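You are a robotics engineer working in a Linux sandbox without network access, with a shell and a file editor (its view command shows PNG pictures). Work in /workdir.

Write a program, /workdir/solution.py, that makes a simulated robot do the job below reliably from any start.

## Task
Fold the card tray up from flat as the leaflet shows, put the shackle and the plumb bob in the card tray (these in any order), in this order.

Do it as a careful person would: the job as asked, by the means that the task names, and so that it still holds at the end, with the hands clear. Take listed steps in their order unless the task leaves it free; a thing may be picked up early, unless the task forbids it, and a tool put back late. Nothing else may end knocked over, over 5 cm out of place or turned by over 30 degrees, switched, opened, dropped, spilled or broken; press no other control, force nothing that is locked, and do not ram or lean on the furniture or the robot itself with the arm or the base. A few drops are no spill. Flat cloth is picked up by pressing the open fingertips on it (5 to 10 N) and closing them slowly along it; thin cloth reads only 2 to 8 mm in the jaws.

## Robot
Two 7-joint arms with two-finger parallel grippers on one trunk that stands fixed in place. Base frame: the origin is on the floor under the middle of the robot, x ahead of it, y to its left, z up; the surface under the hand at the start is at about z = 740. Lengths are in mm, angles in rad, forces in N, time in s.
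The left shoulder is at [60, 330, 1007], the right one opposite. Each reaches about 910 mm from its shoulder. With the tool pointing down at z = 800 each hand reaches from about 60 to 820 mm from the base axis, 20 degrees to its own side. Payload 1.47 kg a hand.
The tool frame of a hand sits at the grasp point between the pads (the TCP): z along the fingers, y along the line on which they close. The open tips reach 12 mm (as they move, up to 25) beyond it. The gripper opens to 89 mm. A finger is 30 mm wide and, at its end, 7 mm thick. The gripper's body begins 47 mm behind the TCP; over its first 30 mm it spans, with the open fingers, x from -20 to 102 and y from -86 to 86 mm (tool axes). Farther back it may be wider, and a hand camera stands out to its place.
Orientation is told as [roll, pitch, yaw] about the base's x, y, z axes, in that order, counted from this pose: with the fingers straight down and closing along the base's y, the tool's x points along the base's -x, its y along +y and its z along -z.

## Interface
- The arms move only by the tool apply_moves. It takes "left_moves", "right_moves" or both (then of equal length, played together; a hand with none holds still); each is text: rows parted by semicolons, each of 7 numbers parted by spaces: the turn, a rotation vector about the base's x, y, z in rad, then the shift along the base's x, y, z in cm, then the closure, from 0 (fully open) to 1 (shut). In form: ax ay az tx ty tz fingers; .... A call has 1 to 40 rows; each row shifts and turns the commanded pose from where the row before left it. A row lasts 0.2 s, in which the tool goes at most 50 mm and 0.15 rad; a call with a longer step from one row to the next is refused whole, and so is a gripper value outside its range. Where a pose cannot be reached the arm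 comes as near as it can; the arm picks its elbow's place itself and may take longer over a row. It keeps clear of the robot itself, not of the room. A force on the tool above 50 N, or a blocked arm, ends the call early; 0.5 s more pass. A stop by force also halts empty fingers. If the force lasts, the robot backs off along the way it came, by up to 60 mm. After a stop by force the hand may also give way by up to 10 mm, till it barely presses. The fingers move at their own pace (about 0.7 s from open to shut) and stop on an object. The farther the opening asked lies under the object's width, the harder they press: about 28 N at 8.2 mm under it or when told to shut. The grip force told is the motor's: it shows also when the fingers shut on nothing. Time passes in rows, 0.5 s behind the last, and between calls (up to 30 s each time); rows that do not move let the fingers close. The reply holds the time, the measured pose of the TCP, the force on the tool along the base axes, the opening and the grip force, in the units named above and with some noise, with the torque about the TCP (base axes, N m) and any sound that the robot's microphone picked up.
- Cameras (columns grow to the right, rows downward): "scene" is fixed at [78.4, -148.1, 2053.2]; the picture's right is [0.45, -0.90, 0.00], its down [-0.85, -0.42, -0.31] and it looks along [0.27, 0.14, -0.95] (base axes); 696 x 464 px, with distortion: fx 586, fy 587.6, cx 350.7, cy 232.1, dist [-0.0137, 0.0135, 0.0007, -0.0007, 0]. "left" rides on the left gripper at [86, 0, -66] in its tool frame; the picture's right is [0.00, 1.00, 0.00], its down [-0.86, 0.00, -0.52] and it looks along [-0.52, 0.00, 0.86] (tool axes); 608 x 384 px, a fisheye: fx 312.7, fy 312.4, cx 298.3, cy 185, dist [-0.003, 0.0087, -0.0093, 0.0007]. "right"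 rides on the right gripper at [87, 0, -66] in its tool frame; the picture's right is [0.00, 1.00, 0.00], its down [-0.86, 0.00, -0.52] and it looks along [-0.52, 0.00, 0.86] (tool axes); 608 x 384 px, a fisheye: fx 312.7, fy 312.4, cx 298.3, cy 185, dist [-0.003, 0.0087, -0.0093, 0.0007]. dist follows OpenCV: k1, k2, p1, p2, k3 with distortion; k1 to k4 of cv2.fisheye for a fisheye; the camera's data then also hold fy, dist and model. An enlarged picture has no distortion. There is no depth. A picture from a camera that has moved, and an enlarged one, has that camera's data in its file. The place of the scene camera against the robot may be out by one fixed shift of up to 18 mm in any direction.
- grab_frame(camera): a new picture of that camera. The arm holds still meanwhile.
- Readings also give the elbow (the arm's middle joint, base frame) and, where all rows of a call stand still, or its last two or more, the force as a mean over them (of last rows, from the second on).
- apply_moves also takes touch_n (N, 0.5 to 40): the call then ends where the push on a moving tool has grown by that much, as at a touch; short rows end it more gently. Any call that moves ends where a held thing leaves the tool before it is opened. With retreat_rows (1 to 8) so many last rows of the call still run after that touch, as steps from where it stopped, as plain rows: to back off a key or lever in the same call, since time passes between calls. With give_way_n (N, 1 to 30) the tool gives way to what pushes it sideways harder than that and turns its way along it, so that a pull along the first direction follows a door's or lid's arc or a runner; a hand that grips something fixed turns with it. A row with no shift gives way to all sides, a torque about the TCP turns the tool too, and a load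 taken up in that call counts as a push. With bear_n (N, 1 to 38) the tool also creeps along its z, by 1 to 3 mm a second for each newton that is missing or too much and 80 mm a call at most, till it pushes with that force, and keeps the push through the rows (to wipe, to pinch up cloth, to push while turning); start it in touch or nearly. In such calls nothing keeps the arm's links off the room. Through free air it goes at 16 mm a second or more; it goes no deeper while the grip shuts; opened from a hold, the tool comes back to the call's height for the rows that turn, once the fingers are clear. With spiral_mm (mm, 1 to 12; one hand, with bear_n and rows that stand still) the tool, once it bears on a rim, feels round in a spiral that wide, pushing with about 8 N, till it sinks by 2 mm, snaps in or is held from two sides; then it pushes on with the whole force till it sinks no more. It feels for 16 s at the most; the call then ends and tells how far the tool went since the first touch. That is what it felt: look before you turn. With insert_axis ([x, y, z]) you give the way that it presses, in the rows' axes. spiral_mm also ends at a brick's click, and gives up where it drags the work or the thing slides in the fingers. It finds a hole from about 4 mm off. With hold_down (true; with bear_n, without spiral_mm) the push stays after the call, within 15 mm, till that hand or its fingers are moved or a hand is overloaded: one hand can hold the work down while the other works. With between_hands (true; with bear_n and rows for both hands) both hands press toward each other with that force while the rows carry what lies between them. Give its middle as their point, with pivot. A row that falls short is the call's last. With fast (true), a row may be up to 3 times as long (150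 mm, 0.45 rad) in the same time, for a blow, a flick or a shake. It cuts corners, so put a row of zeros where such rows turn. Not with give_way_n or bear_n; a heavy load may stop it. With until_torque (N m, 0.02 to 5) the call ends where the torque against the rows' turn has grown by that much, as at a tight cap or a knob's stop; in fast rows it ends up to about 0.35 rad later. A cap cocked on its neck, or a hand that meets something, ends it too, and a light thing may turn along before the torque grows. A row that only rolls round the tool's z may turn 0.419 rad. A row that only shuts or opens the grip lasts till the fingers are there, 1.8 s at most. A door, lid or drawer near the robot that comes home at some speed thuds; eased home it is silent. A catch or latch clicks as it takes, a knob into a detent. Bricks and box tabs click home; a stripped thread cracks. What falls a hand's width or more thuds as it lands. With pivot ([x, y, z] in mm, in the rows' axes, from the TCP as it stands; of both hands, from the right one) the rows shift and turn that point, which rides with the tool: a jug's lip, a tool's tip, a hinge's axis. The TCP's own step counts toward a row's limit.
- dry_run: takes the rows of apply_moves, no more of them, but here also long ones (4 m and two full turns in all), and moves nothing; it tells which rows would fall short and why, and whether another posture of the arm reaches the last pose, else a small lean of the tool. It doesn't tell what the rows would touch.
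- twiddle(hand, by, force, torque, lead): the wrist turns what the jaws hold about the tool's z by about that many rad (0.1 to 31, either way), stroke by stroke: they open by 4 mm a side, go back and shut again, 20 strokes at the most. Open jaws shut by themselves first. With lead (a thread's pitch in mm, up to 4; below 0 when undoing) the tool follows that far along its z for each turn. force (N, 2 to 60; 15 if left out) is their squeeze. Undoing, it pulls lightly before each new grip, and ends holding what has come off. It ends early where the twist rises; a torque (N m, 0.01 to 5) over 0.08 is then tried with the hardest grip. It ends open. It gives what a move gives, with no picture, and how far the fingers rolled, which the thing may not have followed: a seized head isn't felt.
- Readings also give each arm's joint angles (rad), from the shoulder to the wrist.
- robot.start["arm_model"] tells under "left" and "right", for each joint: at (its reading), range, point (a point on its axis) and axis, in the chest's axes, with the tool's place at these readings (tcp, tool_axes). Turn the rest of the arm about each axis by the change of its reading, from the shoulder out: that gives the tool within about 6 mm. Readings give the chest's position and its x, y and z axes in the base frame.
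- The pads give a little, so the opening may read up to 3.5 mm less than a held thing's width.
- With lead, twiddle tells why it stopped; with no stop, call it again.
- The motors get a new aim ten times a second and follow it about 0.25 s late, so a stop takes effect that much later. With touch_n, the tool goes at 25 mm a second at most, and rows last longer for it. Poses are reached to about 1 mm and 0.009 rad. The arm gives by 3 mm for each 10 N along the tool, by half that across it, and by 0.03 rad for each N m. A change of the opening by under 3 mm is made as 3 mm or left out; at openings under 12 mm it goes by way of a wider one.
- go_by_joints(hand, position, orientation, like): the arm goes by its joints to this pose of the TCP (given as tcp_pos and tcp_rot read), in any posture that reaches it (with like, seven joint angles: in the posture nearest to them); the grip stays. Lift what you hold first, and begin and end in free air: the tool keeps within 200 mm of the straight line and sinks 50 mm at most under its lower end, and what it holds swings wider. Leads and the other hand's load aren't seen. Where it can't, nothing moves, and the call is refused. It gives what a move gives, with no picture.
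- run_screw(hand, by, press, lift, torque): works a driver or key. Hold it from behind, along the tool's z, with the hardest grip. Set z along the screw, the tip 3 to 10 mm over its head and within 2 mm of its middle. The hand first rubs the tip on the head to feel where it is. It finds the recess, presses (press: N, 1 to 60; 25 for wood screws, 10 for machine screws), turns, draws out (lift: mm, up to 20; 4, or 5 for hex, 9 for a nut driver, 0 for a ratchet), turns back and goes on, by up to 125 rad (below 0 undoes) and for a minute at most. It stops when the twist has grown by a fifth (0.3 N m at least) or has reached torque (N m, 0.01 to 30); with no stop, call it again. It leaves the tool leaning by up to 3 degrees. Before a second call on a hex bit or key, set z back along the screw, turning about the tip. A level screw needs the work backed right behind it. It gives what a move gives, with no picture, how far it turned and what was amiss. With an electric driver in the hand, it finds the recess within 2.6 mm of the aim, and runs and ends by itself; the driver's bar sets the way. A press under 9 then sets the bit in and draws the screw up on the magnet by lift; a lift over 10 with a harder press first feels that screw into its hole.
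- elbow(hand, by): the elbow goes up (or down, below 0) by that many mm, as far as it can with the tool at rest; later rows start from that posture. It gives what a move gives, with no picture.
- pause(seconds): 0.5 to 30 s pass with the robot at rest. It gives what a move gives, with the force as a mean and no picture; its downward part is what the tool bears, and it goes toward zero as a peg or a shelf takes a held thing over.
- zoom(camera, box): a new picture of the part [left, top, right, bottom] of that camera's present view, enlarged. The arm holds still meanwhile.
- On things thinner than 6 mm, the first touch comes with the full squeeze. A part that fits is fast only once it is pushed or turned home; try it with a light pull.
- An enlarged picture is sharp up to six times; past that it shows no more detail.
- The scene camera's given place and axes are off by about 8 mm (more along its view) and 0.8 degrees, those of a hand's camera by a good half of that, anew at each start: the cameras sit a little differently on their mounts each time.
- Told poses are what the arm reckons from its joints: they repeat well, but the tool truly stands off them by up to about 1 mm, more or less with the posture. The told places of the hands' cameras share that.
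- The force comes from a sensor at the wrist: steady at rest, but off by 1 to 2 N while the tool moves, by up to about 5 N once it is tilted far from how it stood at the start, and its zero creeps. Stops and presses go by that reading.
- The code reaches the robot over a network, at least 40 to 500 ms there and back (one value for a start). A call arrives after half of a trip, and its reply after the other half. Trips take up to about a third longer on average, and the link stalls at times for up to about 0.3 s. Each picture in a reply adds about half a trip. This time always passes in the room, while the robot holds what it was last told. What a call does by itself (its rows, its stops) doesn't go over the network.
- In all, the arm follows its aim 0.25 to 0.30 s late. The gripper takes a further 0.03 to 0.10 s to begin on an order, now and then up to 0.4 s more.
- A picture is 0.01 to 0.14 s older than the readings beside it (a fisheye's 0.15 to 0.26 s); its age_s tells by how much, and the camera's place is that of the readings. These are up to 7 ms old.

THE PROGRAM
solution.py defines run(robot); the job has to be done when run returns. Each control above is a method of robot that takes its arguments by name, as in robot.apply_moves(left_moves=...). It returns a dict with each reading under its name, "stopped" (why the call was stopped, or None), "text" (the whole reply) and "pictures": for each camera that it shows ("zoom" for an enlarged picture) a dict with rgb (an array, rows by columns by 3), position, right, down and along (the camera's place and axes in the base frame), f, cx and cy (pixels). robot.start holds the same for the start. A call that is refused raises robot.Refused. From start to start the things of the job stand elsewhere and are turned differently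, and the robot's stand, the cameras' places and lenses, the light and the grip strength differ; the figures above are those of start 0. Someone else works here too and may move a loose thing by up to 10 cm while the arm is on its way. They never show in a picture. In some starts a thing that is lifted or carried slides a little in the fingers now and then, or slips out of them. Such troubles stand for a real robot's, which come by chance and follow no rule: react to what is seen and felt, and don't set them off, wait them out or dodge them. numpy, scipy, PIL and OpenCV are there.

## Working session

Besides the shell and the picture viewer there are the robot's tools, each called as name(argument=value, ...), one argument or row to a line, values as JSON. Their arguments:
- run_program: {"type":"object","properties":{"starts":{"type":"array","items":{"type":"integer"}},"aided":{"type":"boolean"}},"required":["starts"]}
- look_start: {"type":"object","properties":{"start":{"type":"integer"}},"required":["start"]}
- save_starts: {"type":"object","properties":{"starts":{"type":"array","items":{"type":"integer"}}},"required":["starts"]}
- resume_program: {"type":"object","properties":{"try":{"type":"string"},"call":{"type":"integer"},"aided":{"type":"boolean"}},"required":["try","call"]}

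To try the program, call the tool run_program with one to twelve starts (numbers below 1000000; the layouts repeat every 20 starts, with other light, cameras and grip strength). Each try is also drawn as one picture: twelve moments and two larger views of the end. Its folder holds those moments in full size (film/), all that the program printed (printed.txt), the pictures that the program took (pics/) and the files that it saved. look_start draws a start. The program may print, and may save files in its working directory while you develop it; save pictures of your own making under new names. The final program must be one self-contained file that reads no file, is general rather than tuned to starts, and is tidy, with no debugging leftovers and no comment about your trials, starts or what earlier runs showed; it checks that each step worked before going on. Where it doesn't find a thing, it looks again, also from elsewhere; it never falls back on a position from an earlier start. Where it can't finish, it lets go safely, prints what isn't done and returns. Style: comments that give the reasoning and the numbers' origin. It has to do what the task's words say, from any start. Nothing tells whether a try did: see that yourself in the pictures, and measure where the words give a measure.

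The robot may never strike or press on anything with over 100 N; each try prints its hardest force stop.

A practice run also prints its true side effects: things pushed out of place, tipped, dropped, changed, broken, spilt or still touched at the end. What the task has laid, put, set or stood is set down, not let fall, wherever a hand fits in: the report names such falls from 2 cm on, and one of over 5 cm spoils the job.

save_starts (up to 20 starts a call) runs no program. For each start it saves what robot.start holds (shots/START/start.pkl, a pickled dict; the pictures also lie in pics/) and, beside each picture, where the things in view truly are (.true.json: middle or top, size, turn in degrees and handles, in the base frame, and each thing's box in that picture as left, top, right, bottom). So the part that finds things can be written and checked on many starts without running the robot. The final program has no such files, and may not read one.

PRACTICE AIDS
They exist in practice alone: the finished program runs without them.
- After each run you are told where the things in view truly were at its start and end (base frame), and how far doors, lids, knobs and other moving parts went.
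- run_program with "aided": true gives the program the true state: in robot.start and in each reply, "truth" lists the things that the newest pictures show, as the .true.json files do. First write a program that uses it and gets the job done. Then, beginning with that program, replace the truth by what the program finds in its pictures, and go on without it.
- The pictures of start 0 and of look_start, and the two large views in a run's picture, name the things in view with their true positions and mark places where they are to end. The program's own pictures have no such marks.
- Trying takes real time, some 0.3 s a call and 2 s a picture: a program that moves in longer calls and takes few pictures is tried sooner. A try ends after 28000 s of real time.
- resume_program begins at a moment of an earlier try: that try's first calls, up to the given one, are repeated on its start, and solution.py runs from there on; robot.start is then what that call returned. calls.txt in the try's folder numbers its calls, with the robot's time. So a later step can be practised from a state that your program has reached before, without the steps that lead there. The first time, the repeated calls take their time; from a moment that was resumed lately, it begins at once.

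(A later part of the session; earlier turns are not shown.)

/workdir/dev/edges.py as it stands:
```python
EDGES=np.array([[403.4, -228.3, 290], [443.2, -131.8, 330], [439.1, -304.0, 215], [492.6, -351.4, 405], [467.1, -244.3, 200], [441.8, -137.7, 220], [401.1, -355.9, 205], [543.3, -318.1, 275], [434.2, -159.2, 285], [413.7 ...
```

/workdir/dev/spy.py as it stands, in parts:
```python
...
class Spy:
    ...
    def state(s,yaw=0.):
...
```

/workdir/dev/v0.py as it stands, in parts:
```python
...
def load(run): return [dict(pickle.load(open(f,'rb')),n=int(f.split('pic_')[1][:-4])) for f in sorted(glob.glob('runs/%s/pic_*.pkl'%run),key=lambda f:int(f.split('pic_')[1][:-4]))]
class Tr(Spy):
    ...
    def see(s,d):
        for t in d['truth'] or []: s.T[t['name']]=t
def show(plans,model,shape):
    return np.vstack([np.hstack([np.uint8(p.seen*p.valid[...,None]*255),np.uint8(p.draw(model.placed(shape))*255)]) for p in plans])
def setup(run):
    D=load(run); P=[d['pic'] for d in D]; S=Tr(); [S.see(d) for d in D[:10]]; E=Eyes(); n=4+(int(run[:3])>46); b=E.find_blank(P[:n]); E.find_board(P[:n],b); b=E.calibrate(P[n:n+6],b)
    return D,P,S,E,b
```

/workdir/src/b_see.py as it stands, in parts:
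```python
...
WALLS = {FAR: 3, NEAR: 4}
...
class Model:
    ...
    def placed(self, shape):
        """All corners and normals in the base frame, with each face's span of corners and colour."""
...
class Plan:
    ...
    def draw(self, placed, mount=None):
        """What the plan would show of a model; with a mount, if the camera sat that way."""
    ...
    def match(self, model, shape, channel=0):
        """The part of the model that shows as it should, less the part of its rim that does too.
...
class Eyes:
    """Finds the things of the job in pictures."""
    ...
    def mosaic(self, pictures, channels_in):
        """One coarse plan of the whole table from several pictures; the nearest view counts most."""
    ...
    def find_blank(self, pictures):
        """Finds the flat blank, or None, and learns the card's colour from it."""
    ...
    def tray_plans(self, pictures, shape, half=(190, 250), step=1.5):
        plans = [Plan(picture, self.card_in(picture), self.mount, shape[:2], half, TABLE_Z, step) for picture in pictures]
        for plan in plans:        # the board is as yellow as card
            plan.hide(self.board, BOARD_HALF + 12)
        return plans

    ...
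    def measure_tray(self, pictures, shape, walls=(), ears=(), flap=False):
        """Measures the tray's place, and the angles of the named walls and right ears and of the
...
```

```bash
cd /workdir; cat src/d_fold.py src/e_load.py; cat dev/spy.py dev/v0.py
```

```text
# ---------------------------------------------------------------------------------------------
# Folding
#
# A crease is springy up to about 15 degrees and keeps about 0.6 of what it is bent beyond that,
# a little more when it is held there. So each panel is bent well past its angle. One shut hand
# always pins the card to the table while the other works, and fingers push with their pads or
# shut against each other, because an open finger curls when it is pushed on its back.


class Folder:
    """The single moves of the folding. Each begins and ends with both hands in the air."""

    def __init__(self, arms):
        self.arms = arms

    def park_left(self, tray):
        self.arms.travel(left=np.r_[360., tray.xy[1] + 300, tray.z + 230, LEFT_YAW, 0, 0, 0])

    def come_over(self, hand, tray, pose, height=HIGH):
        """From the air to 60 mm over a pose, by way of a height that clears the card."""
        self.arms.travel(**{hand: [changed(pose, max(60, tray.z + height - pose[2])), changed(pose, 60)]})

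    def pin(self, hand, tray, x, y, yaw, lean, gap=0., force=PIN_FORCE):
        # A leaning tip hangs lower with its corner, which is 12 mm from its middle at most.
        pose = tray.pose((x, y, CARD + 4 + 12 * sin(np.hypot(*lean))), yaw, lean, gap)
        self.come_over(hand, tray, pose)
        self.arms.move(**{hand: [changed(pose, 10), pose]}, step=25, rest=1)
        self.arms.press([hand], 12)
        self.arms.lean_on(hand, force)

    def let_go(self, tray, height=HIGH):
        self.arms.rise(HANDS, tray.z + height)
        self.park_left(tray)

    def slide(self, tray, table, goal, tries):
        """Slides the flat blank to the goal. Fingertips on top of it grip it hardly better than the
        table does, so they stand on the table in two opposite notches of its outline."""
        def finger(hand, place, play, z):
            along, across = abs(cos(place[2])), abs(sin(place[2]))
            # Shut fingers are 30 by 16 mm at the card's height.
            spot = (NOTCH + play + (8 * along + 15 * across, 15 * along + 8 * across)) * (side, 1)
            spot, yaw = (spot, LEFT_YAW) if hand == 'left' else (-spot, WALL_YAW)
            return Frame(*place, tray.z).pose((*spot, z), yaw - place[2])

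        def sliding(hand, place, play):
            pose = finger(hand, place, play, floor[hand])
            return changed(pose, -0.6 if pose[0] > table.edge + 15 else 0.6)    # not to catch the table's edge

        arms = self.arms
        side, way = table.way_to(np.r_[tray.xy, tray.yaw], goal, tries)
        for hand in HANDS[::-1]:
            self.come_over(hand, tray, finger(hand, way[0], 7, 0), LOW)
        arms.move(*[finger(hand, way[0], 7, 8) for hand in HANDS], step=25, rest=1)
        floor = {}
        for hand in HANDS:
            pose = finger(hand, way[0], 7, 0)
            touched = arms.move(**{hand: changed(pose, -4)}, step=3, touch_n=3)
            floor[hand] = arms.aim[hand][2] - pose[2] if touched else 0.
            if floor[hand] > 1.5:
                raise Failed('a finger came down on the blank')
            arms.move(**{hand: changed(pose, floor[hand] + 0.5)})
        places = [way[0]] + [place for a, b in zip(way, way[1:]) for place in np.linspace(a, b, 9)[1:]]
        arms.move(*[sliding(hand, way[0], 1.2) for hand in HANDS], step=3)
        arms.move(*[[sliding(hand, place, 1.2) for place in places] for hand in HANDS], step=10, rest=1)
        arms.move(*[sliding(hand, way[-1], 5) for hand in HANDS], step=4)
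        self.let_go(tray, LOW)
        return way[-1]

    def bite(self, hand, pose_at, outward, force):
        """Slides a pad that rests on the table against the card's edge till it bears with that
        force. Gives how much farther in than planned that is; the pad gives about 1 mm for each N."""
        idle, extra = self.arms.force(hand)[:2], 0.
        for _ in range(5):
            self.arms.move(**{hand: pose_at(extra)}, step=4, rest=3)
            lack = force - (self.arms.force(hand)[:2] - idle) @ outward
            if abs(lack) < 1:
                break
            extra += np.clip(0.9 * lack, -2, 3)
        if lack > force / 2:
            raise Failed('the pad did not meet the edge of the card')
        return extra

    def crease_near_wall(self, tray, harder):
        """No finger gets under flat card. So the right hand pins the near wall, and the left pad
        presses on the blank's far edge and swings the whole blank up by friction. The near wall
        then stands about 20 degrees off the table."""
        def pad(x, z, lean=8):
            return tray.pose((x, 0, z), LEFT_YAW, (lean, 0), 44, side=(1, 0))

        def swung(angle, squeeze):
            radius = 2 * WALL_HINGE + WALL - 0.5 - squeeze
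            return pad(radius * cos(angle) - WALL_HINGE, floor + radius * sin(angle), 8 + 0.3 * angle)

        arms = self.arms
        self.pin('right', tray, -80, 0, WALL_YAW, (-15, 0))
        self.come_over('left', tray, pad(113, 7))
        arms.move(left=pad(113, 7), step=25, rest=1)
        floor = 7 - arms.feel_table('left', pad(113, 7)) - 0.3
        extra = self.bite('left', lambda more: swung(0, 5 + more), spin((1, 0), tray.yaw), 5 + harder)
        arms.move(left=[swung(angle, by + extra) for angle, by in ((3, 6), (8, 9), (15, 10))], step=6)
        arms.move(left=[swung(angle, by + extra) for angle, by in ((25, 10), (35, 9), (45, 8), (55, 7), (66, 7))],
                  step=12, rest=3)
        arms.move(left=[swung(*at) for at in ((50, 8), (35, 6), (20, 4), (10, 0), (8, -12))], step=15)
        self.let_go(tray)

    def crease_far_wall(self, tray):
        """The left hand pins the far wall, and the right pad goes under the raised near wall and
        swings the blank up the other way."""
        def pad(x, z):
            return tray.pose((x, 0, z), WALL_YAW, (-20, 0), 44, side=(-1, 0))

        def swung(angle, squeeze):
            # The near wall's edge leads the floor by 8 degrees and rests 15 mm up the pad.
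            radius = 156 - squeeze
            return pad(WALL_HINGE - radius * cos(angle + 8) + 15 * sin(20),
                       CARD / 2 + radius * sin(angle + 8) - 15 * cos(20))

        self.come_over('right', tray, pad(-114, 8))
        self.pin('left', tray, 82, 0, LEFT_YAW, (24, 12))
        self.arms.move(right=pad(-114, 8), step=25, rest=1)
        self.arms.move(right=[swung(*at) for at in ((0, 3), (5, 4), (15, 5), (25, 5))], step=6)
        self.arms.move(right=[swung(angle, 5) for angle in (35, 45, 55, 62)], step=12, rest=3)
        self.arms.move(right=[swung(*at) for at in ((50, 8), (35, 6), (20, 4), (10, 0), (8, -12))], step=15)
        self.let_go(tray)

    def raise_wall(self, tray, side):
        """A shut finger turns a creased long wall over onto the floor (160 degrees) and bears on
        it; it then springs back to about upright. The finger's back slopes by 23 degrees, so
        that lean sets it plumb. Each hand also leans to its own side to keep off the other arm."""
        worker, yaw, lean = ('left', LEFT_YAW, (23, 22)) if side == FAR else ('right', WALL_YAW, (-27, -14))

        def finger(x, z):
            return tray.pose((side * x, 0, z), yaw, lean, side=(-side, 0), back=TIP)

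        def turned(angle):
            if angle <= 85:       # the finger's back pushes the wall's edge
                return finger(WALL_HINGE - 3.5 + WALL * cos(angle), max(13, WALL * sin(angle) - 12))
            # Past upright the tip rides on the wall's outer face, 38 mm from the hinge.
            return finger(WALL_HINGE + 38 * cos(angle) + 1.5 * sin(angle), 4.5 + 38 * sin(angle) - 1.5 * cos(angle))

        if side == FAR:
            self.pin('right', tray, -14, -5, WALL_YAW, (-24, 0))
            self.come_over(worker, tray, finger(114, 13))
        else:
            self.come_over(worker, tray, finger(114, 13))
            self.pin('left', tray, 14, 5, LEFT_YAW, (10, 22))
        self.arms.move(**{worker: finger(114, 13)}, step=25)
        self.arms.move(**{worker: [turned(angle) for angle in (25, 40, 55, 70, 85, 100, 115, 130, 145, 150)]}, step=8)
        self.arms.move(**{worker: self.arms.aim[worker]}, rest=75, bear_n=20)      # for 15 s
        self.arms.move(**{worker: [turned(140), turned(120), finger(56, 42), finger(75, 48), finger(80, 90)]}, step=10)
        self.let_go(tray)

    def pin_for_end(self, tray):
        self.pin('left', tray, 0, 44, LEFT_YAW, (0, 12), 44, 30)

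    def turn_ear_in(self, tray, side, top):
        """A shut finger sweeps an ear of the right end round to `top` degrees, from where it
        springs back to about square. It pushes low, 31 mm from the hinge, or the wall would tip."""
        def turned(angle, z=12):
            off = CARD / 2 + TIP * abs(sin(angle)) + 15 * abs(cos(angle))    # the tip is 30 mm wide
            point = (side * (WALL_HINGE - 31 * sin(angle) + off * cos(angle)),
                     -(EAR_HINGE + 31 * cos(angle) + off * sin(angle)), z)
            # A lean toward the robot as well would stretch the wrist out straight.
            return tray.pose(point, END_YAW, (max(0, 7 * side * cos(angle)), -22))

        entry = tray.pose((side * 116, -114, 12), END_YAW, (0, -22))    # clear of an ear that stands out
        self.come_over('right', tray, entry, LOW)
        self.arms.move(right=entry, step=25)
        self.arms.move(right=[turned(angle) for angle in np.linspace(0, top, 12)], step=10, rest=10)
        self.arms.move(right=[turned(angle) for angle in np.linspace(top, 80, 7)] + [turned(80, 80)], step=15)

    def raise_flap(self, tray, harder):
        """A pad curls the flat flap's end up by friction, goes under it, and stands the flap up."""
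        def pad(y, z, lean):
            return tray.pose((0, -y, z), END_YAW, (0, -lean), 44, side=(0, -1))

        def curled(angle, squeeze):
            radius = 50.5 - squeeze
            return pad(BLANK_END - 50.5 + radius * cos(angle), floor + radius * sin(angle), 8)

        self.come_over('right', tray, pad(200, 9, 8))
        self.arms.move(right=pad(200, 9, 8), step=25, rest=1)
        floor = 9 - self.arms.feel_table('right', pad(200, 9, 8), 14) - 0.3
        extra = self.bite('right', lambda more: curled(0, 3.5 + more), spin((0, -1), tray.yaw), 4.5 + harder)
        for angle, by in ((6, 4.5), (15, 6), (30, 7), (45, 7), (58, 7)):
            self.arms.move(right=curled(angle, by + extra), step=4)
        self.arms.move(right=[curled(45, 5), curled(30, 2), curled(20, -8), pad(198, 4, 20)], step=8)
        over = ((183, 4), (177, 14), (167, 28), (152, 44), (130, 62), (105, 77), (85, 84), (68, 83), (55, 74), (47, 58))
        self.arms.move(right=[pad(y, z, 20) for y, z in over], step=8, rest=2)
        back = ((55, 76), (70, 88), (100, 92), (130, 88), (160, 85), (165, 115))
        self.arms.move(right=[pad(y, z, 20) for y, z in back], step=15)

    def crease_ridge(self, tray):
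        """Shut fingers hold the outer wall up and wipe the narrow ridge panel over. Left to itself
        the next crease would take all of the bend, and the tabs would hang over their slots."""
        def finger(y, z, lean):
            return tray.pose((0, -y, z), END_YAW, (0, -lean), side=(0, 1), back=TIP)

        self.arms.travel(right=finger(160, 110, 24))
        self.arms.move(right=finger(150, 40, 24), step=25)
        wipe = ((120, 40, 24), (100, 44, 24), (92, 52, 24), (88, 57, 24), (84, 57, 22), (81, 55, 18),
                (79, 52, 14), (77, 50, 10), (76, 47, 6), (76, 45, 4))
        self.arms.move(right=[finger(*at) for at in wipe], step=6, rest=4)
        pressed = self.arms.force('right')[2]
        self.arms.move(right=[finger(*at) for at in ((80, 58, 15), (95, 58, 22), (135, 55, 24), (150, 75, 28))], step=10)
        return pressed

    @staticmethod
    def astride(tray, y, z, lean, gap):
        """The right hand astride the right end wall, its outer pad at y."""
        return tray.pose((0, -y, z), END_YAW, (0, -lean), gap, side=(0, -1))

    def roll_over(self, tray):
        """One finger turns the inner wall over and down while the other keeps the outer wall up."""
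        def inner(y, z, lean):
            return tray.pose((0, -y, z), END_YAW, (0, -lean), 40, side=(0, 1), back=TIP)

        self.arms.move(right=inner(150, 80, 30), rest=2)
        over = ((115, 80, 30), (90, 82, 30), (68, 78, 30), (55, 70, 26), (47, 57, 15))
        self.arms.move(right=[inner(*at) for at in over], step=8)
        down = ((92, 38, 8, 38), (91, 28, 4, 34), (91, 10, 0, 28))
        self.arms.move(right=[self.astride(tray, *at) for at in down], step=5, rest=1)

    def straddle(self, tray):
        """From the air to where roll_over ends, for an end wall that stays folded by itself."""
        self.come_over('right', tray, self.astride(tray, 96, 10, 0, 34))
        self.arms.move(right=[self.astride(tray, *at) for at in ((96, 24, 0, 34), (93, 10, 0, 28))], step=8, rest=1)

    def latch(self, tray):
        """The hand rises as it shuts, so the pad lifts the tabs over the floor instead of wedging
        them. Sinking again with a light grip it draws them into the slots, where they click."""
        arms, before = self.arms, self.arms.clicks
        with self.on_wall():
            for y, z, gap in ((91, 11, 25), (91, 14, 21), (91, 18, 17), (91, 22, 13), (90.5, 26, 9), (90.5, 27, 5.5)):
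                arms.move(right=self.astride(tray, y, z, 0, gap), step=1.5, rest=2)
            for z in (16, 12, 8, 5, 2, -1, -4):       # the last of these only bend the arm
                arms.move(right=self.astride(tray, 90.5, z, 0, 5.5), step=2, rest=2)
                if arms.clicks > before or arms.force('right')[2] > 28:
                    break
            arms.move(right=self.astride(tray, 90.5, 14, 0, 5.5), step=4)

    def square_ridge(self, tray):
        """The tabs click with the ridge still 10 degrees up; shut fingers press it level."""
        pose = tray.pose((0, -END_HINGE + 4.5, 58), END_YAW)
        self.arms.move(right=changed(pose, 15), rest=4)
        self.arms.move(right=pose, step=8, rest=1)
        for force in (10, 17, 24):
            self.arms.press(['right'], force)

    def carry(self, tray, grip, place):
        """Lifts the tray a little by the wall that the right hand is astride of, and sets it down
        at the place. The creases are far stiffer than the card is heavy."""
        arms = self.arms
        held_at = spin(grip[:2] - tray.xy, -tray.yaw)
        way = np.linspace(np.r_[tray.xy, tray.yaw], place, 25)
        poses = [np.r_[at[:2] + spin(held_at, at[2]), grip[2] + 10, grip[3] + at[2] - tray.yaw, grip[4:]] for at in way]
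        with self.on_wall():
            arms.move(right=grip, step=2, rest=4)
            if not 1 < arms.gap('right') < 14:
                raise Failed('the fingers did not close on the wall')
            arms.move(right=poses[0], step=5)
            arms.move(right=poses, rest=2)
            arms.move(right=changed(poses[-1], -10), step=3, touch_n=5)

    def shift(self, tray, place):
        """Moves the tray by its far wall, which is the first to stand."""
        grip = tray.pose((WALL_HINGE, 0, 18), WALL_YAW, gap=40)
        self.come_over('right', tray, grip)
        self.arms.move(right=grip, step=10)
        self.carry(tray, changed(grip, gap=0), place)

    def turn_round(self, tray, place):
        """Sets the tray down at the place with its finished right end to the left."""
        self.straddle(tray)
        self.arms.move(right=self.astride(tray, 90.5, 12, 0, 16), step=2, rest=2)
        self.carry(tray, self.astride(tray, 88, 12, 0, 5), place + (0, 0, 180))

    @contextlib.contextmanager
    def on_wall(self):
        """Whatever happens while the right hand grips a wall, it opens before it rises."""
        try:
            yield
        finally:
            self.arms.move(right=changed(self.arms.aim['right'], gap=34), rest=3)
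            self.arms.rise(['right'], TABLE_Z + LOW)


# ---------------------------------------------------------------------------------------------
# Loading

# Each thing lies across the tray, whose inside is 110 by 158 mm. width: between the pads;
# offset: from the thing's middle to its frame; head: the side that its pin's head stands out to;
# berth: how far from the tray's middle it goes; lean: of the hand, away from the end wall.
Kind = collections.namedtuple('Kind', 'name faces brass width offset head berth lean')
KINDS = (Kind('shackle', shackle_faces, False, 45, 0, -1, 21, 0),
         Kind('plumb bob', bob_faces, True, 28, 5, 1, 38, 8))
TIPS_UP = 2.5                     # fingertips over what a thing lies on
CARRY = 66.                       # a carried thing's height: 14 mm over the tray's walls


class Loader:
    """Takes a thing with the right hand and sets it down in the tray."""

    def __init__(self, arms):
        self.arms = arms

    @staticmethod
    def grip(kind, at):
        """The pose that holds a thing across its middle. Of the two yaws that do so, this one is
        farther from the ends of the wrist's range."""
        return at.pose((0, 0, TIPS_UP), wrap(at.yaw + 130, 180) - 130 - at.yaw, gap=kind.width)

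    def hover(self, kind, at):
        """Comes to where the hand's camera has the thing in the middle of its picture."""
        pose = changed(self.grip(kind, at), 75, OPEN)
        self.arms.fly('right', changed(pose, 60))
        self.arms.travel(right=pose)

    def take(self, kind, at):
        arms = self.arms
        pose = changed(self.grip(kind, at), gap=kind.width + 22)
        arms.move(right=changed(pose, 60), rest=1)
        if arms.move(right=pose, step=5, touch_n=6):
            if arms.aim['right'][2] - pose[2] > BOARD_THICK:      # a finger on the board's rim does no harm
                raise Failed('a finger met something beside the ' + kind.name)
            pose = changed(arms.aim['right'], 2)
        arms.move(right=changed(pose, gap=kind.width - 14), rest=4)
        if not self.holds(kind):
            raise Failed('the fingers did not close on the ' + kind.name)
        arms.carrying = True

    def holds(self, kind):
        return abs(self.arms.gap('right') - kind.width + 2) < 6    # the pads give about 2 mm

    def bring(self, kind, at, tray, half):
        """Carries the held thing over the left (1) or right (-1) half of the tray; with half 0,
        over the one that its head points to. Gives the thing's frame there."""
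        arms = self.arms
        held = arms.aim['right']
        yaw = wrap(tray.yaw + 130, 180) - 130
        facing = np.sign(cos(at.yaw + yaw - held[3] - tray.yaw))
        half = half or facing * kind.head
        spot = np.array([facing * kind.offset, half * kind.berth, CARRY])
        over = tray.pose(spot + (0, 0, TIPS_UP), yaw - tray.yaw, (0, -half * kind.lean), kind.width)
        over = changed(over, gap=held[6])
        lifted = changed(held, CARRY - (at.z - tray.z))
        arms.move(right=lifted, step=15)
        # First toward the robot, then along the table: that way passes in front of the leaflet.
        # The hand turns only over the tray, where that can't take its elbow outward.
        arms.move(right=[np.r_[min(lifted[0], over[0] + 120), lifted[1:]], np.r_[over[:3], lifted[3:]], over], step=30, rest=2)
        if not self.holds(kind):
            arms.carrying = False
            raise Failed('the ' + kind.name + ' slipped out')
        x, y, z = tray.to_base(spot)
        return Frame(x, y, tray.yaw + 90 - 90 * facing, z)

    def lower(self, depth, shift=(0, 0)):
        """Shifts the held thing and lowers it till it touches. Gives how far it sank."""
        over = self.arms.aim['right'] + np.r_[shift, np.zeros(5)]
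        self.arms.move(right=over, step=10)
        self.arms.move(right=[changed(over, 15 - depth), changed(over, -6 - depth)], step=4, touch_n=3)
        return over[2] - self.arms.aim['right'][2]

    def release(self):
        """The fingers open only a little, to keep off the tray's walls and what lies in it."""
        self.arms.carrying = False
        self.arms.move(right=changed(self.arms.aim['right'], gap=self.arms.gap('right') + 10), rest=3)
        self.arms.rise(['right'], TABLE_Z + HIGH)




import pickle, time
np.set_printoptions(precision=1,suppress=True,linewidth=200)
class Spy:
    """logs calls, keeps truth"""
    def __init__(s,r):
        s.r=r; s.start=r.start; s.Refused=r.Refused; s.T={}; s.n=0; s.last=r.start; s.note(r.start,'start'); s.J={h:[] for h in HANDS}
    def note(s,rep,name):
        open('log.txt','a').write('=== %d %s\n'%(s.n,name)+rep.get('text','')+'\n')
        for t in rep.get('truth') or []:
            o=s.T.get(t['name'])
            if o and t['name'] in('shackle','plumb bob','leaflet','goods board','card tray') and np.linalg.norm(np.subtract(o['centre'],t['centre']))>8: open('moves.txt','a').write('%d %s %s %.0f -> %s %.0f\n'%(s.n,t['name'],o['centre'],o['yaw'],t['centre'],t['yaw']))
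            s.T[t['name']]=t
        if 'left_tcp_pos' in rep: s.last=rep
        if rep.get('pictures') and name!='start':
            for k,p in rep['pictures'].items(): pickle.dump(dict(pic=p,truth=rep.get('truth'),read={k:v for k,v in s.last.items() if k not in('pictures','truth','text')}),open('pic_%03d.pkl'%s.n,'wb'))
        return rep
    def __getattr__(s,k):
        def f(**kw):
            s.n+=1; rep=s.note(getattr(s.r,k)(**kw),k)
            if 'left_tcp_pos' in rep:
                for h in HANDS: s.J[h].append(list(rep[h+'_joint angles'])+[rep[h+'_elbow'][1]])
            return rep
        return f
    def state(s,yaw=0.):
        T=s.T; c=T['card tray']; own=c['yaw']
        a,b=[T.get('card tray %s outer wall'%e) for e in('left','right')]
        if a and b:
            d=np.array(b['pivot'])-a['pivot']; o=np.degrees(np.arctan2(d[1],d[0]))
            if abs(wrap(o-own))<1 and np.linalg.norm((np.array(b['pivot'])+a['pivot'])[:2]/2-c['centre'][:2])<1.5: own=own+wrap(o-own)/2
        flip=abs(wrap(own-90-yaw))>90
        E={1:'left' if flip else 'right',-1:'right' if flip else 'left'}; S={1:'back' if flip else 'front',-1:'front' if flip else 'back'}
        g=lambda n:T['card tray '+n]['now'] if 'card tray '+n in T else 0.
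        v=np.zeros(15); v[:3]=*c['centre'][:2],wrap(own-90+180*flip-yaw)+yaw
        for k,i in WALLS.items(): v[i]=g(S[k]+' wall')
        for (k,e),i in EARS.items(): v[i]=g(E[e]+' '+S[k]+' ear')
        for e,i in FLAPS.items(): v[i]=g(E[e]+' outer wall'),g(E[e]+' wall top'),g(E[e]+' inner wall')
        return v
    def flags(s):
        J={h:np.array(s.J[h] or [[0,0,0,2,0,1,0,0]]) for h in HANDS}; s.J={h:[] for h in HANDS}
        return ' '.join(['J4<%.1f'%J['left'][:,3].max()]*int(J['left'][:,3].max()>2.9)+['elb%.0f'%J['right'][:,7].min()]*int(J['right'][:,7].min()<-335))
    def table(s):
        T=s.T; b=T['goods board']; l=T.get('leaflet')
        lf=Frame(*(np.array(l['centre'][:2])+spin((96.5,0),l['yaw']-90)),l['yaw']+90,740) if l else Frame(800,0,0,740)
        return lf,Frame(*b['centre'][:2],b['yaw'],740)
def note(*a): open('notes.txt','a').write(' '.join(map(str,a))+'\n')
I=lambda v:','.join('%.0f'%x for x in v)
def _wrap(cls,name,after):
    f=getattr(cls,name)
    def g(self,*a,**k):
        t=time.process_time(); r=f(self,*a,**k); after(self,r,time.process_time()-t,*a,**k); return r
    setattr(cls,name,g)
SPY=[None]
def _looked(j,r,t,**k):
    S=SPY[0]; m=j.shape; o='%d look @%s W%s E%s F%s'%(S.n,I(m[:3]),I(m[3:5]),I(m[5:7]),I(m[9:12]))
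    if 'card tray' in S.T:
        tr=S.state(m[2]); o+=' | err %s W%s E%s F%s'%((m-tr)[:3],I(tr[3:5]),I(tr[5:7]),I(tr[9:12]))
    note(o,S.flags())
def _surveyed(j,r,t):
    S=SPY[0]; T=j.table; o='survey edge %.0f lf %s board %s mount %s card %s'%(T.edge,I([*T.leaflet.xy,T.leaflet.yaw]),I([*T.board.xy,T.board.yaw]),j.eyes.mount,I(j.eyes.card*100))
    if S.T:
        lf,bo=S.table(); o+=' | err edge %.0f lf %.0f/%.0f board %s/%.0f'%(T.edge-EDGES[np.linalg.norm(EDGES[:,:2]-S.start['right_tcp_pos'][:2],axis=1).argmin(),2],spin(T.leaflet.xy-lf.xy,-lf.yaw)[0],wrap(T.leaflet.yaw-lf.yaw),I(T.board.xy-bo.xy),wrap(T.board.yaw-bo.yaw,180))
    note(o)
def _thing(e,r,t,pic,kind,near,rad,z):
    S=SPY[0]; F,q=r; o='   %d %s r%d z%.0f %s q%.2f'%(S.n,kind.name,rad,z,I([*F.xy,F.yaw]),q)
    if kind.name in S.T:
        tt=S.T[kind.name]; yaw=tt['yaw']+90*(kind is KINDS[0]); o+=' | err %s/%.0f z%.0f'%(I(spin(F.xy-tt['centre'][:2],-yaw)-((0,5),(5,0))[kind is KINDS[1]]),wrap(F.yaw-yaw),tt['centre'][2])
    note(o)
_wrap(Job,'look',_looked); _wrap(Job,'survey',_surveyed); _wrap(Eyes,'find_thing',_thing)
_wrap(Eyes,'measure_tray',lambda e,r,t,p,*a,**k: note('   m%d %s q%.2f %.0fs'%(len(p),I(r[0][:3]),r[1],t)) if r[1]<.75 or len(p)==1 else None)
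_wrap(Loader,'lower',lambda l,r,t,d,sh=(0,0): note('   lower %.1f shift %s gap %.1f'%(r-d,I(sh),l.arms.gap('right'))))
_wrap(Folder,'slide',lambda f,r,t,*a: note('   slide to',I(r)))
_run=run
def run(robot):
    SPY[0]=Spy(robot); _run(SPY[0]); note('end',SPY[0].n,SPY[0].last['t'])
import pickle,glob,sys,time,numpy as np,cv2
cv2.setNumThreads(1)
for f in('src/a_core.py','src/b_see.py','src/c_plan.py','src/d_fold.py','src/e_load.py','src/f_job.py','dev/edges.py'): exec(open(f).read())
exec(open('dev/spy.py').read().split('def note(*a)')[0])
def load(run): return [dict(pickle.load(open(f,'rb')),n=int(f.split('pic_')[1][:-4])) for f in sorted(glob.glob('runs/%s/pic_*.pkl'%run),key=lambda f:int(f.split('pic_')[1][:-4]))]
class Tr(Spy):
    def __init__(s): s.T={}
    def see(s,d):
        for t in d['truth'] or []: s.T[t['name']]=t
def show(plans,model,shape):
    return np.vstack([np.hstack([np.uint8(p.seen*p.valid[...,None]*255),np.uint8(p.draw(model.placed(shape))*255)]) for p in plans])
def setup(run):
    D=load(run); P=[d['pic'] for d in D]; S=Tr(); [S.see(d) for d in D[:10]]; E=Eyes(); n=4+(int(run[:3])>46); b=E.find_blank(P[:n]); E.find_board(P[:n],b); b=E.calibrate(P[n:n+6],b)
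    return D,P,S,E,b
```

```bash
cd /workdir; for s in 112 103 116 107; do echo == $s; cut -c1-230 runs/048_start$s/notes.txt | tail -22; done
```

```text
== 112
452 look @395,196,-1 W89,89 E86,87 F89,91,88 | err [-0.5 -1.3 -0.4] W89,89 E90,90 F89,92,87 
   452 shackle r70 z743 398,173,1 q0.83 | err 2,-2/-0 z752
   452 plumb bob r70 z743 375,176,81 q0.00 | err 395,-14/-20 z761
   455 plumb bob r170 z749 436,-214,101 q0.69 | err 0,1/0 z761
   459 plumb bob r110 z749 437,-215,101 q0.62 | err -1,0/0 z761
   465 plumb bob r20 z806 400,231,-1 q0.60 | err 0,-2/-1 z817
   lower -1.2 shift -0,0 gap 27.5
   m2 394,196,-1 q0.67 0s
   m1 395,195,-1 q0.67 0s
   m2 395,196,-1 q0.67 0s
   m1 395,195,-181 q0.67 0s
   m1 393,198,1 q0.64 0s
   m1 395,198,-181 q0.66 0s
   m1 393,196,-181 q0.67 0s
   m2 394,196,-1 q0.67 0s
   m1 395,195,-1 q0.67 0s
   m1 394,195,-1 q0.69 0s
   m1 691,125,114 q0.12 0s
   m1 393,203,-179 q0.60 0s
   m2 395,196,-1 q0.67 0s
   m1 395,195,-1 q0.67 0s
end 513 1013.4
== 103
   m2 471,140,4 q0.72 1s
353 look @471,140,4 W89,89 E86,87 F47,12,31 | err [0.4 0.  0.1] W89,89 E87,88 F47,17,24 
396 look @472,140,4 W89,89 E86,87 F91,74,95 | err [0.4 0.5 0. ] W89,89 E90,90 F89,92,87 
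   399 shackle r170 z749 609,-282,178 q0.84 | err 2,-0/-0 z759
   403 shackle r110 z749 609,-283,177 q0.87 | err 3,-0/-1 z759
   409 shackle r20 z806 470,160,182 q0.74 | err 3,-1/-2 z815
   lower 0.2 shift 1,0 gap 42.8
   m2 472,140,4 q0.67 0s
   m1 473,139,4 q0.67 0s
   m2 472,140,4 q0.66 0s
   m1 472,139,4 q0.66 0s
   m1 472,142,-176 q0.65 0s
   m1 473,141,-176 q0.67 0s
   m1 472,139,4 q0.69 0s
   m2 472,140,4 q0.67 0s
   m1 473,139,4 q0.67 0s
   m1 472,138,-176 q0.66 0s
   m1 470,143,-176 q0.39 0s
   m1 472,144,-176 q0.62 0s
   m2 472,140,4 q0.67 0s
   m1 473,139,4 q0.67 0s
end 457 807.7
== 116
   m2 417,202,2 q0.72 0s
100 look @417,202,2 W0,0 E0,0 F0,0,0 | err [ 1.6  0.3 -0.4] W0,-0 E0,-0 F-0,-0,0 
128 look @416,206,2 W0,20 E0,0 F0,0,0 | err [ 0.9 -0.2 -0.5] W0,22 E0,0 F1,-0,0 
148 look @417,207,2 W15,21 E0,0 F0,0,0 | err [ 0.6  0.5 -0.2] W21,28 E0,0 F1,-0,0 
171 look @416,207,2 W94,21 E-43,0 F0,0,0 | err [ 0.3  0.4 -0.2] W96,28 E-43,0 F0,-0,0 
192 look @418,207,2 W94,97 E-43,-43 F0,0,0 | err [ 0.5  0.3 -0.3] W96,96 E-43,-44 F0,-0,0 
207 look @357,221,0 W94,97 E-43,-43 F0,0,0 | err [ 1.2 -0.5 -0.1] W90,96 E-43,-44 F0,-0,0 
   m2 358,220,0 q0.60 1s
   m1 357,220,-180 q0.62 0s
   m2 358,220,0 q0.62 1s
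   m1 357,220,0 q0.64 0s
   m1 358,222,0 q0.64 0s
   m1 358,221,0 q0.70 0s
   m1 358,222,0 q0.72 0s
   m2 357,220,0 q0.61 1s
   m1 357,219,-180 q0.61 0s
   m1 357,220,0 q0.70 0s
   m1 359,222,-180 q0.02 0s
   m1 358,223,1 q0.67 0s
   m2 357,220,0 q0.61 1s
   m1 357,220,0 q0.63 0s
end 269 514.7
== 107
   m2 436,122,83 q0.71 0s
43 look @436,122,83 W0,0 E0,0 F0,0,0 | err [-0.8  0.  -0.2] W-0,-0 E-0,0 F0,-0,-0 elb-464
survey edge 287 lf 708,110,1 board 463,-259,-51 mount [  1.8  -0.7 -10.5  -0.7  -0.1  -0.1] card 8,-13,-39,516 | err edge 37 lf -92/1 board -6,5/0
   slide to 440,150,4
   m2 440,147,3 q0.65 0s
   m1 439,147,3 q0.65 0s
   m2 439,147,3 q0.66 0s
   m1 439,147,3 q0.66 0s
   m1 441,146,-177 q0.58 0s
   m1 440,146,-177 q0.67 0s
   m1 440,147,3 q0.61 0s
   m2 439,147,3 q0.68 0s
   m1 439,147,-177 q0.69 0s
   m1 440,147,-177 q0.63 0s
   m1 442,145,3 q0.31 0s
   m1 442,146,3 q0.57 0s
   m2 440,147,3 q0.67 0s
   m1 440,147,3 q0.67 0s
end 100 149.8
```

```bash
cd /workdir; cat > dev/v6.py <<'E'
exec(open('dev/v0.py').read())
rows=[]
for run,idx in [a.split(':') for a in sys.argv[1:]]:
    D,P,S,E,b=setup(run)
    idx=int(idx); [S.see(d) for d in D[:idx+2 if idx>=0 else len(D)+idx+2]]
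    sh=S.state(0); pics=[P[idx],P[idx+1]]
    plans=E.tray_plans(pics,sh)
    print(run,D[idx]['n'],sh.round(0),[round(p.match(E.tray_model,sh),2) for p in plans],E.card.round(2))
    im=np.hstack([np.hstack([np.uint8(p.seen*p.valid[...,None]*255)]) for p in plans]+[cv2.resize(p['rgb'],(400,253)) for p in pics[:1]])
    rows.append(im)
from PIL import Image
Image.fromarray(np.vstack(rows)).save('v/a.png')
E
for s in 112 103 116 107; do ls runs/048_start$s/pic_* | tail -24 | tr '\n' ' ' | sed 's#runs/048_start[0-9]*/##g'; echo; done
```

```text
pic_425.pkl pic_428.pkl pic_431.pkl pic_435.pkl pic_441.pkl pic_449.pkl pic_452.pkl pic_455.pkl pic_459.pkl pic_465.pkl pic_473.pkl pic_476.pkl pic_479.pkl pic_482.pkl pic_485.pkl pic_488.pkl pic_491.pkl pic_494.pkl pic_497.pkl pic_500.pkl pic_503.pkl pic_506.pkl pic_509.pkl pic_512.pkl 
pic_295.pkl pic_318.pkl pic_321.pkl pic_350.pkl pic_353.pkl pic_393.pkl pic_396.pkl pic_399.pkl pic_403.pkl pic_409.pkl pic_417.pkl pic_420.pkl pic_423.pkl pic_426.pkl pic_429.pkl pic_432.pkl pic_435.pkl pic_438.pkl pic_441.pkl pic_444.pkl pic_447.pkl pic_450.pkl pic_453.pkl pic_456.pkl 
pic_125.pkl pic_128.pkl pic_145.pkl pic_148.pkl pic_168.pkl pic_171.pkl pic_189.pkl pic_192.pkl pic_204.pkl pic_207.pkl pic_229.pkl pic_232.pkl pic_235.pkl pic_238.pkl pic_241.pkl pic_244.pkl pic_247.pkl pic_250.pkl pic_253.pkl pic_256.pkl pic_259.pkl pic_262.pkl pic_265.pkl pic_268.pkl 
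pic_016.pkl pic_019.pkl pic_022.pkl pic_025.pkl pic_028.pkl pic_031.pkl pic_034.pkl pic_037.pkl pic_040.pkl pic_043.pkl pic_060.pkl pic_063.pkl pic_066.pkl pic_069.pkl pic_072.pkl pic_075.pkl pic_078.pkl pic_081.pkl pic_084.pkl pic_087.pkl pic_090.pkl pic_093.pkl pic_096.pkl pic_099.pkl 
```

```bash
cd /workdir; python dev/v6.py 048_start112:-14 048_start103:-14 048_start116:-14 048_start107:-14
```

```text
048_start112 473 [395. 197.  -0.  89.  89.  90.  90.  90.  90.  89.  92.  87.  89.  91.  88.] [np.float32(0.66), np.float32(0.71)] [ 0.1 -0.2 -0.5  4.9]
048_start103 417 [472. 139.   4.  89.  89.  90.  90.  90.  90.  89.  92.  87.  89.  91.  88.] [np.float32(0.67), np.float32(0.72)] [ 0.1 -0.1 -0.4  5. ]
048_start116 229 [357. 221.   0.  88.  88.  88.  87. -43. -44.  -0.   0.   0.   0.  -0.   0.] [np.float32(0.8), np.float32(0.78)] [ 0.1 -0.2 -0.5  5.1]
048_start107 60 [440. 147.   3.  -0.   0.   0.   0.   0.   0.   0.  -0.   0.  -0.  -0.   0.] [np.float32(0.65), np.float32(0.67)] [ 0.1 -0.1 -0.4  5.2]
```

View /workdir/v/a.png

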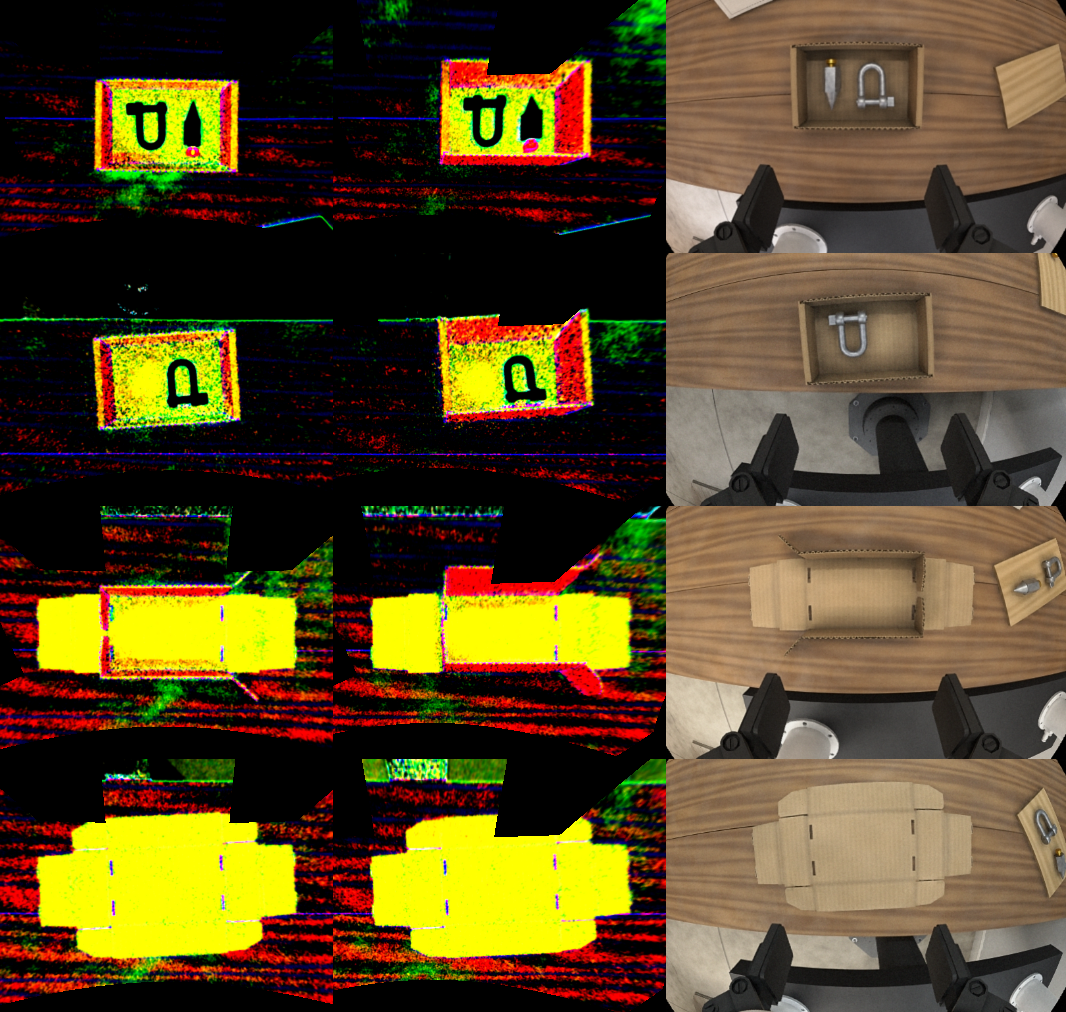

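```bash
cd /workdir; cat > dev/v7.py <<'E'
exec(open('dev/v0.py').read())
np.set_printoptions(precision=1,suppress=True,linewidth=200)
D,P,S,E,b=setup('048_start116')
idx=len(D)-14; [S.see(d) for d in D[:idx+2]]
sh=S.state(0); pics=[P[idx],P[idx+1]]
prior=np.array([357,221,0,94,97,-43,-43,-43,-43,0,0,0,0,0,0.])
m,q=E.measure_tray(pics,prior,ears=WALLS); print(m,q)
prior[3:5]=89
m2,q=E.measure_tray(pics,prior,ears=WALLS); print(m2,q)
plans=E.tray_plans(pics,sh)
from PIL import Image
Image.fromarray(np.hstack([show(plans,E.tray_model,m),show(plans,E.tray_model,m2)])).save('v/a.png')
E
python dev/v7.py
```

```text
[357.9 220.    0.3  94.   97.   88.2  87.9 -43.  -43.    0.    0.    0.    0.    0.    0. ] 0.60139316
[357.7 220.6   0.3  89.   89.   87.8  87.8 -43.  -43.    0.    0.    0.    0.    0.    0. ] 0.77884513
```

View /workdir/v/a.png

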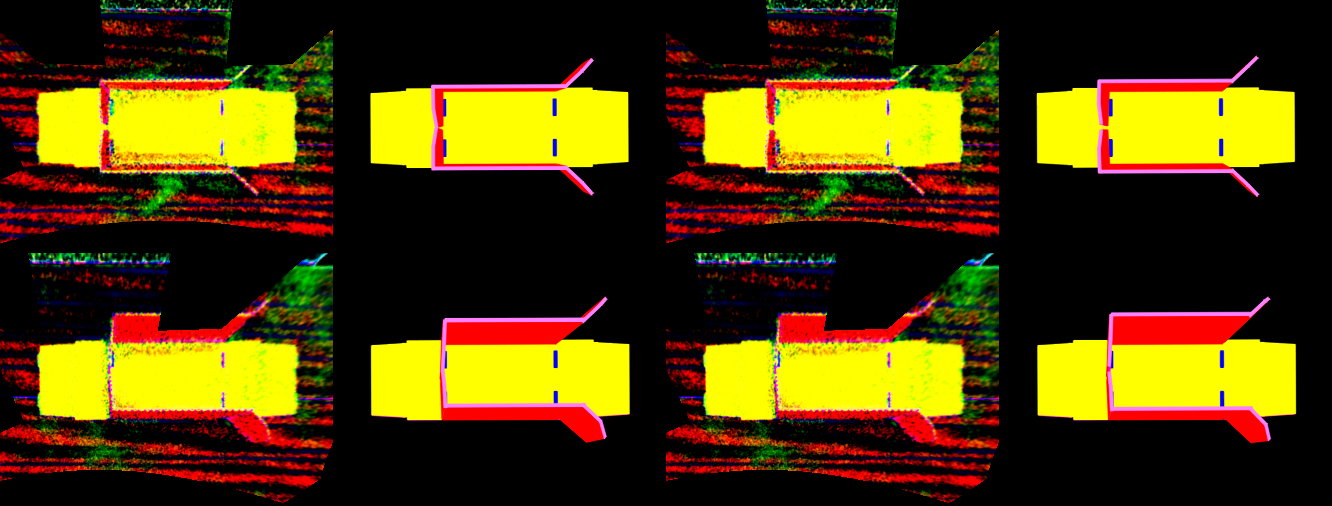

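```bash
cd /workdir; cat > dev/v8.py <<'E'
exec(open('dev/v0.py').read())
np.set_printoptions(precision=3,suppress=True,linewidth=200)
for run in sorted(glob.glob('runs/04[78]_start*')):
    run=run[5:]
    D=load(run); P=[d['pic'] for d in D]; E=Eyes(); b=E.find_blank(P[:5])
    col=E.mosaic(P[:5],E.colours); card=E.mosaic(P[:5],E.card_in)
    ins=card.draw(E.tray_model.placed(b))[...,0]
    ring=(cv2.dilate(ins,np.ones((41,41)))-cv2.dilate(ins,np.ones((7,7))))*col.valid>.9
    w=col.seen[ring]-E.card; c=col.seen[ins*col.valid>.9]-E.card
    w=w[w[:,2]<.15]
    print(run,'card',E.card,'woodY',np.percentile(w[:,0],[10,50,90]),'G',np.percentile(w[:,1],[10,50,90]),'cardY',np.percentile(c[:,0],[5,95]))
E
python dev/v8.py
```

```text
047_start100 card [ 0.126 -0.122 -0.413  4.967] woodY [-0.102 -0.083 -0.061] G [-0.093 -0.08  -0.056] cardY [-0.028  0.011]
047_start101 card [ 0.073 -0.134 -0.379  5.089] woodY [-0.101 -0.079 -0.052] G [-0.092 -0.079 -0.064] cardY [-0.033  0.01 ]
047_start102 card [ 0.081 -0.097 -0.307  4.927] woodY [-0.107 -0.085 -0.065] G [-0.093 -0.081 -0.069] cardY [-0.019  0.014]
047_start104 card [ 0.095 -0.119 -0.373  5.048] woodY [-0.092 -0.069 -0.013] G [-0.09  -0.076 -0.02 ] cardY [-0.027  0.01 ]
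047_start106 card [ 0.081 -0.136 -0.393  5.1  ] woodY [-0.094 -0.073 -0.043] G [-0.089 -0.079 -0.06 ] cardY [-0.028  0.009]
047_start107 card [ 0.083 -0.132 -0.386  5.16 ] woodY [-0.077 -0.05  -0.025] G [-0.085 -0.066 -0.05 ] cardY [-0.024  0.01 ]
047_start108 card [ 0.06  -0.21  -0.529  5.069] woodY [-0.093 -0.068 -0.046] G [-0.098 -0.08  -0.054] cardY [-0.017  0.009]
047_start111 card [ 0.061 -0.147 -0.392  5.028] woodY [-0.097 -0.074 -0.05 ] G [-0.092 -0.079 -0.062] cardY [-0.025  0.009]
047_start112 card [ 0.054 -0.191 -0.481  4.898] woodY [-0.103 -0.081 -0.043] G [-0.099 -0.083 -0.06 ] cardY [-0.025  0.01 ]
047_start116 card [ 0.076 -0.179 -0.481  5.135] woodY [-0.086 -0.057 -0.032] G [-0.086 -0.069 -0.053] cardY [-0.017  0.009]
048_start101 card [ 0.073 -0.134 -0.379  5.088] woodY [-0.101 -0.079 -0.052] G [-0.092 -0.079 -0.065] cardY [-0.032  0.01 ]
048_start103 card [ 0.078 -0.145 -0.408  5.032] woodY [-0.102 -0.078 -0.05 ] G [-0.094 -0.079 -0.061] cardY [-0.022  0.01 ]
048_start107 card [ 0.083 -0.132 -0.386  5.161] woodY [-0.078 -0.05  -0.025] G [-0.085 -0.065 -0.05 ] cardY [-0.024  0.01 ]
048_start111 card [ 0.061 -0.147 -0.393  5.022] woodY [-0.097 -0.075 -0.051] G [-0.092 -0.079 -0.063] cardY [-0.025  0.009]
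048_start112 card [ 0.054 -0.191 -0.481  4.898] woodY [-0.102 -0.081 -0.044] G [-0.099 -0.083 -0.06 ] cardY [-0.024  0.009]
048_start116 card [ 0.077 -0.179 -0.482  5.117] woodY [-0.086 -0.059 -0.032] G [-0.087 -0.069 -0.053] cardY [-0.018  0.009]
```

```bash
cd /workdir; cut -c1-200 runs/048_start111/notes.txt; cat runs/048_start111/printed.txt | cut -c1-300; cat runs/048_start111/moves.txt; cut -c1-200 runs/048_start101/notes.txt; cut -c1-400 runs/048_start101/printed.txt
```

```text
43 look @330,248,-25 W0,0 E0,0 F0,0,0 | err [ 0.   0.1 -0.1] W-0,-0 E-0,-0 F0,-0,-0 elb-355
survey edge 188 lf 471,-11,-13 board 407,-198,-43 mount [-4.1 -1.7 -2.5  0.1  0.2  0. ] card 6,-15,-39,502 | err edge -112 lf -1/0 board -2,-6/0
   slide to 330,170,8
62 look @330,174,7 W0,0 E0,0 F0,0,0 | err [ 0.8  0.7 -0.1] W0,-0 E0,0 F-0,0,0 
90 look @328,176,6 W0,19 E0,0 F0,0,0 | err [ 0.6  0.6 -0.3] W1,23 E-0,0 F1,-0,0 
110 look @328,177,6 W14,21 E0,0 F0,0,0 | err [ 0.4  0.6 -0.3] W21,28 E0,0 F1,-0,0 
   slide to 330,170,8
129 look @329,175,6 W14,21 E0,0 F0,0,0 | err [ 0.   0.3 -0.3] W22,28 E0,0 F1,-0,0 
151 look @329,175,6 W95,21 E-43,0 F0,0,0 | err [-0.   0.4  0.1] W95,28 E-42,0 F0,-0,0 
173 look @330,176,6 W95,96 E-43,-43 F0,0,0 | err [-0.4  0.6  0.3] W95,96 E-42,-43 F0,-0,0 
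188 look @306,191,-4 W95,96 E-43,-43 F0,0,0 | err [0.3 0.2 0.1] W90,95 E-42,-43 F0,-0,0 
   m2 305,191,-4 q0.71 1s
213 look @305,191,-4 W95,96 E89,89 F0,0,0 | err [-0.4 -0.4 -0. ] W89,88 E88,88 F0,0,0 J4<3.0
244 look @308,190,-4 W89,89 E89,89 F43,12,36 | err [-0.1  0.2 -0.1] W89,88 E88,88 F46,14,27 J4<3.0
   m2 311,213,-4 q0.63 1s
   m1 313,235,-4 q0.78 0s
273 look @313,231,-4 W89,89 E89,89 F53,45,22 | err [ 0.1  1.  -0.3] W88,88 E88,88 F52,43,27 J4<3.0
288 look @305,190,-4 W89,89 E89,89 F53,45,22 | err [-0.3 -0.1 -0.3] W90,88 E88,88 F52,43,27 
310 look @305,199,-4 W89,89 E89,89 F56,46,21 | err [-0.8  0.1 -0.3] W89,87 E88,88 F52,46,27 J4<3.0
332 look @307,208,-4 W89,89 E89,89 F56,46,21 | err [-0.4  0.2 -0.3] W89,87 E88,88 F52,46,27 J4<3.0
356 look @310,239,-5 W89,89 E89,89 F59,62,77 | err [-0.7 -1.3 -0.5] W88,87 E88,88 F52,46,27 J4<3.0
end 357 689.3
Broken off: stopped in row 7 (right hand): the force on the tool passed its limit at 55 N (the readings are from after the stop); the commanded pose is now the measured one
Broken off: stopped in row 8 (right hand): the force on the tool passed its limit at 58 N (the readings are from after the stop); the commanded pose is now the measured one
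Broken off: stopped in row 8 (right hand): the force on the tool passed its limit at 59 N (the readings are from after the stop); the commanded pose is now the measured one
Broken off: stopped in row 8 (right hand): the force on the tool passed its limit at 58 N (the readings are from after the stop); the commanded pose is now the measured one
Not done: the tray is not folded, the shackle is not in it, the plumb bob is not in it (the tabs do not click into their slots).
52 card tray [330.0, 248.0, 741.0] -115 -> [329.0, 173.0, 742.0] -83
78 card tray [330.0, 175.0, 742.0] -83 -> [328.0, 175.0, 755.0] -83
79 card tray [328.0, 175.0, 755.0] -83 -> [297.0, 172.0, 793.0] -83
80 card tray [297.0, 172.0, 793.0] -83 -> [328.0, 176.0, 754.0] -83
82 card tray [328.0, 176.0, 754.0] -83 -> [327.0, 175.0, 741.0] -83
98 card tray [327.0, 175.0, 742.0] -83 -> [331.0, 175.0, 761.0] -83
99 card tray [331.0, 175.0, 761.0] -83 -> [356.0, 178.0, 791.0] -83
100 card tray [356.0, 178.0, 791.0] -83 -> [330.0, 175.0, 760.0] -83
102 card tray [330.0, 175.0, 760.0] -83 -> [328.0, 176.0, 741.0] -84
178 card tray [330.0, 175.0, 747.0] -84 -> [306.0, 191.0, 747.0] -94
259 card tray [310.0, 192.0, 741.0] -94 -> [313.0, 230.0, 741.0] -94
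278 card tray [312.0, 230.0, 747.0] -95 -> [306.0, 189.0, 747.0] -94
302 card tray [307.0, 191.0, 741.0] -94 -> [306.0, 199.0, 741.0] -94
347 card tray [309.0, 209.0, 741.0] -94 -> [311.0, 239.0, 741.0] -94
43 look @533,151,59 W0,0 E0,0 F0,0,0 | err [ 0.4  0.1 -0.2] W-0,-0 E-0,0 F0,-0,-0 elb-357
survey edge 338 lf 760,111,1 board 467,-190,2 mount [ 6.1 -2.8 -7.8  0.1  0.4  0.1] card 7,-13,-38,509 | err edge 108 lf 1/0 board -3,3/-0
   slide to 513,121,-121
62 look @521,143,52 W0,0 E0,0 F0,0,0 | err [-0.2  0.1 -0.1] W-0,-0 E-0,0 F-0,0,0 
   slide to 462,111,52
81 look @469,122,55 W0,0 E0,0 F0,0,0 | err [-0.2  0.   0.2] W-0,-0 E0,0 F0,0,0 
92 look @469,122,55 W0,0 E0,0 F0,0,0 | err [-0.  -0.2  0.2] W-0,-0 E0,0 F0,0,0 
end 96 173.3
Broken off: left hand out of reach, approached as far as the arm can: row 3 (row 3: the arm would meet the other arm; short by 36.0 mm and 0.0 rad)
Broken off: left hand out of reach, approached as far as the arm can: row 2 (row 2: the arm would meet the other arm; short by 27.0 mm and 0.0 rad)
Not done: the tray is not folded, the shackle is not in it, the plumb bob is not in it (stopped in row 6 (right hand): the arm was blocked (hand on the other arm); the commanded pose is now the measured one).
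```

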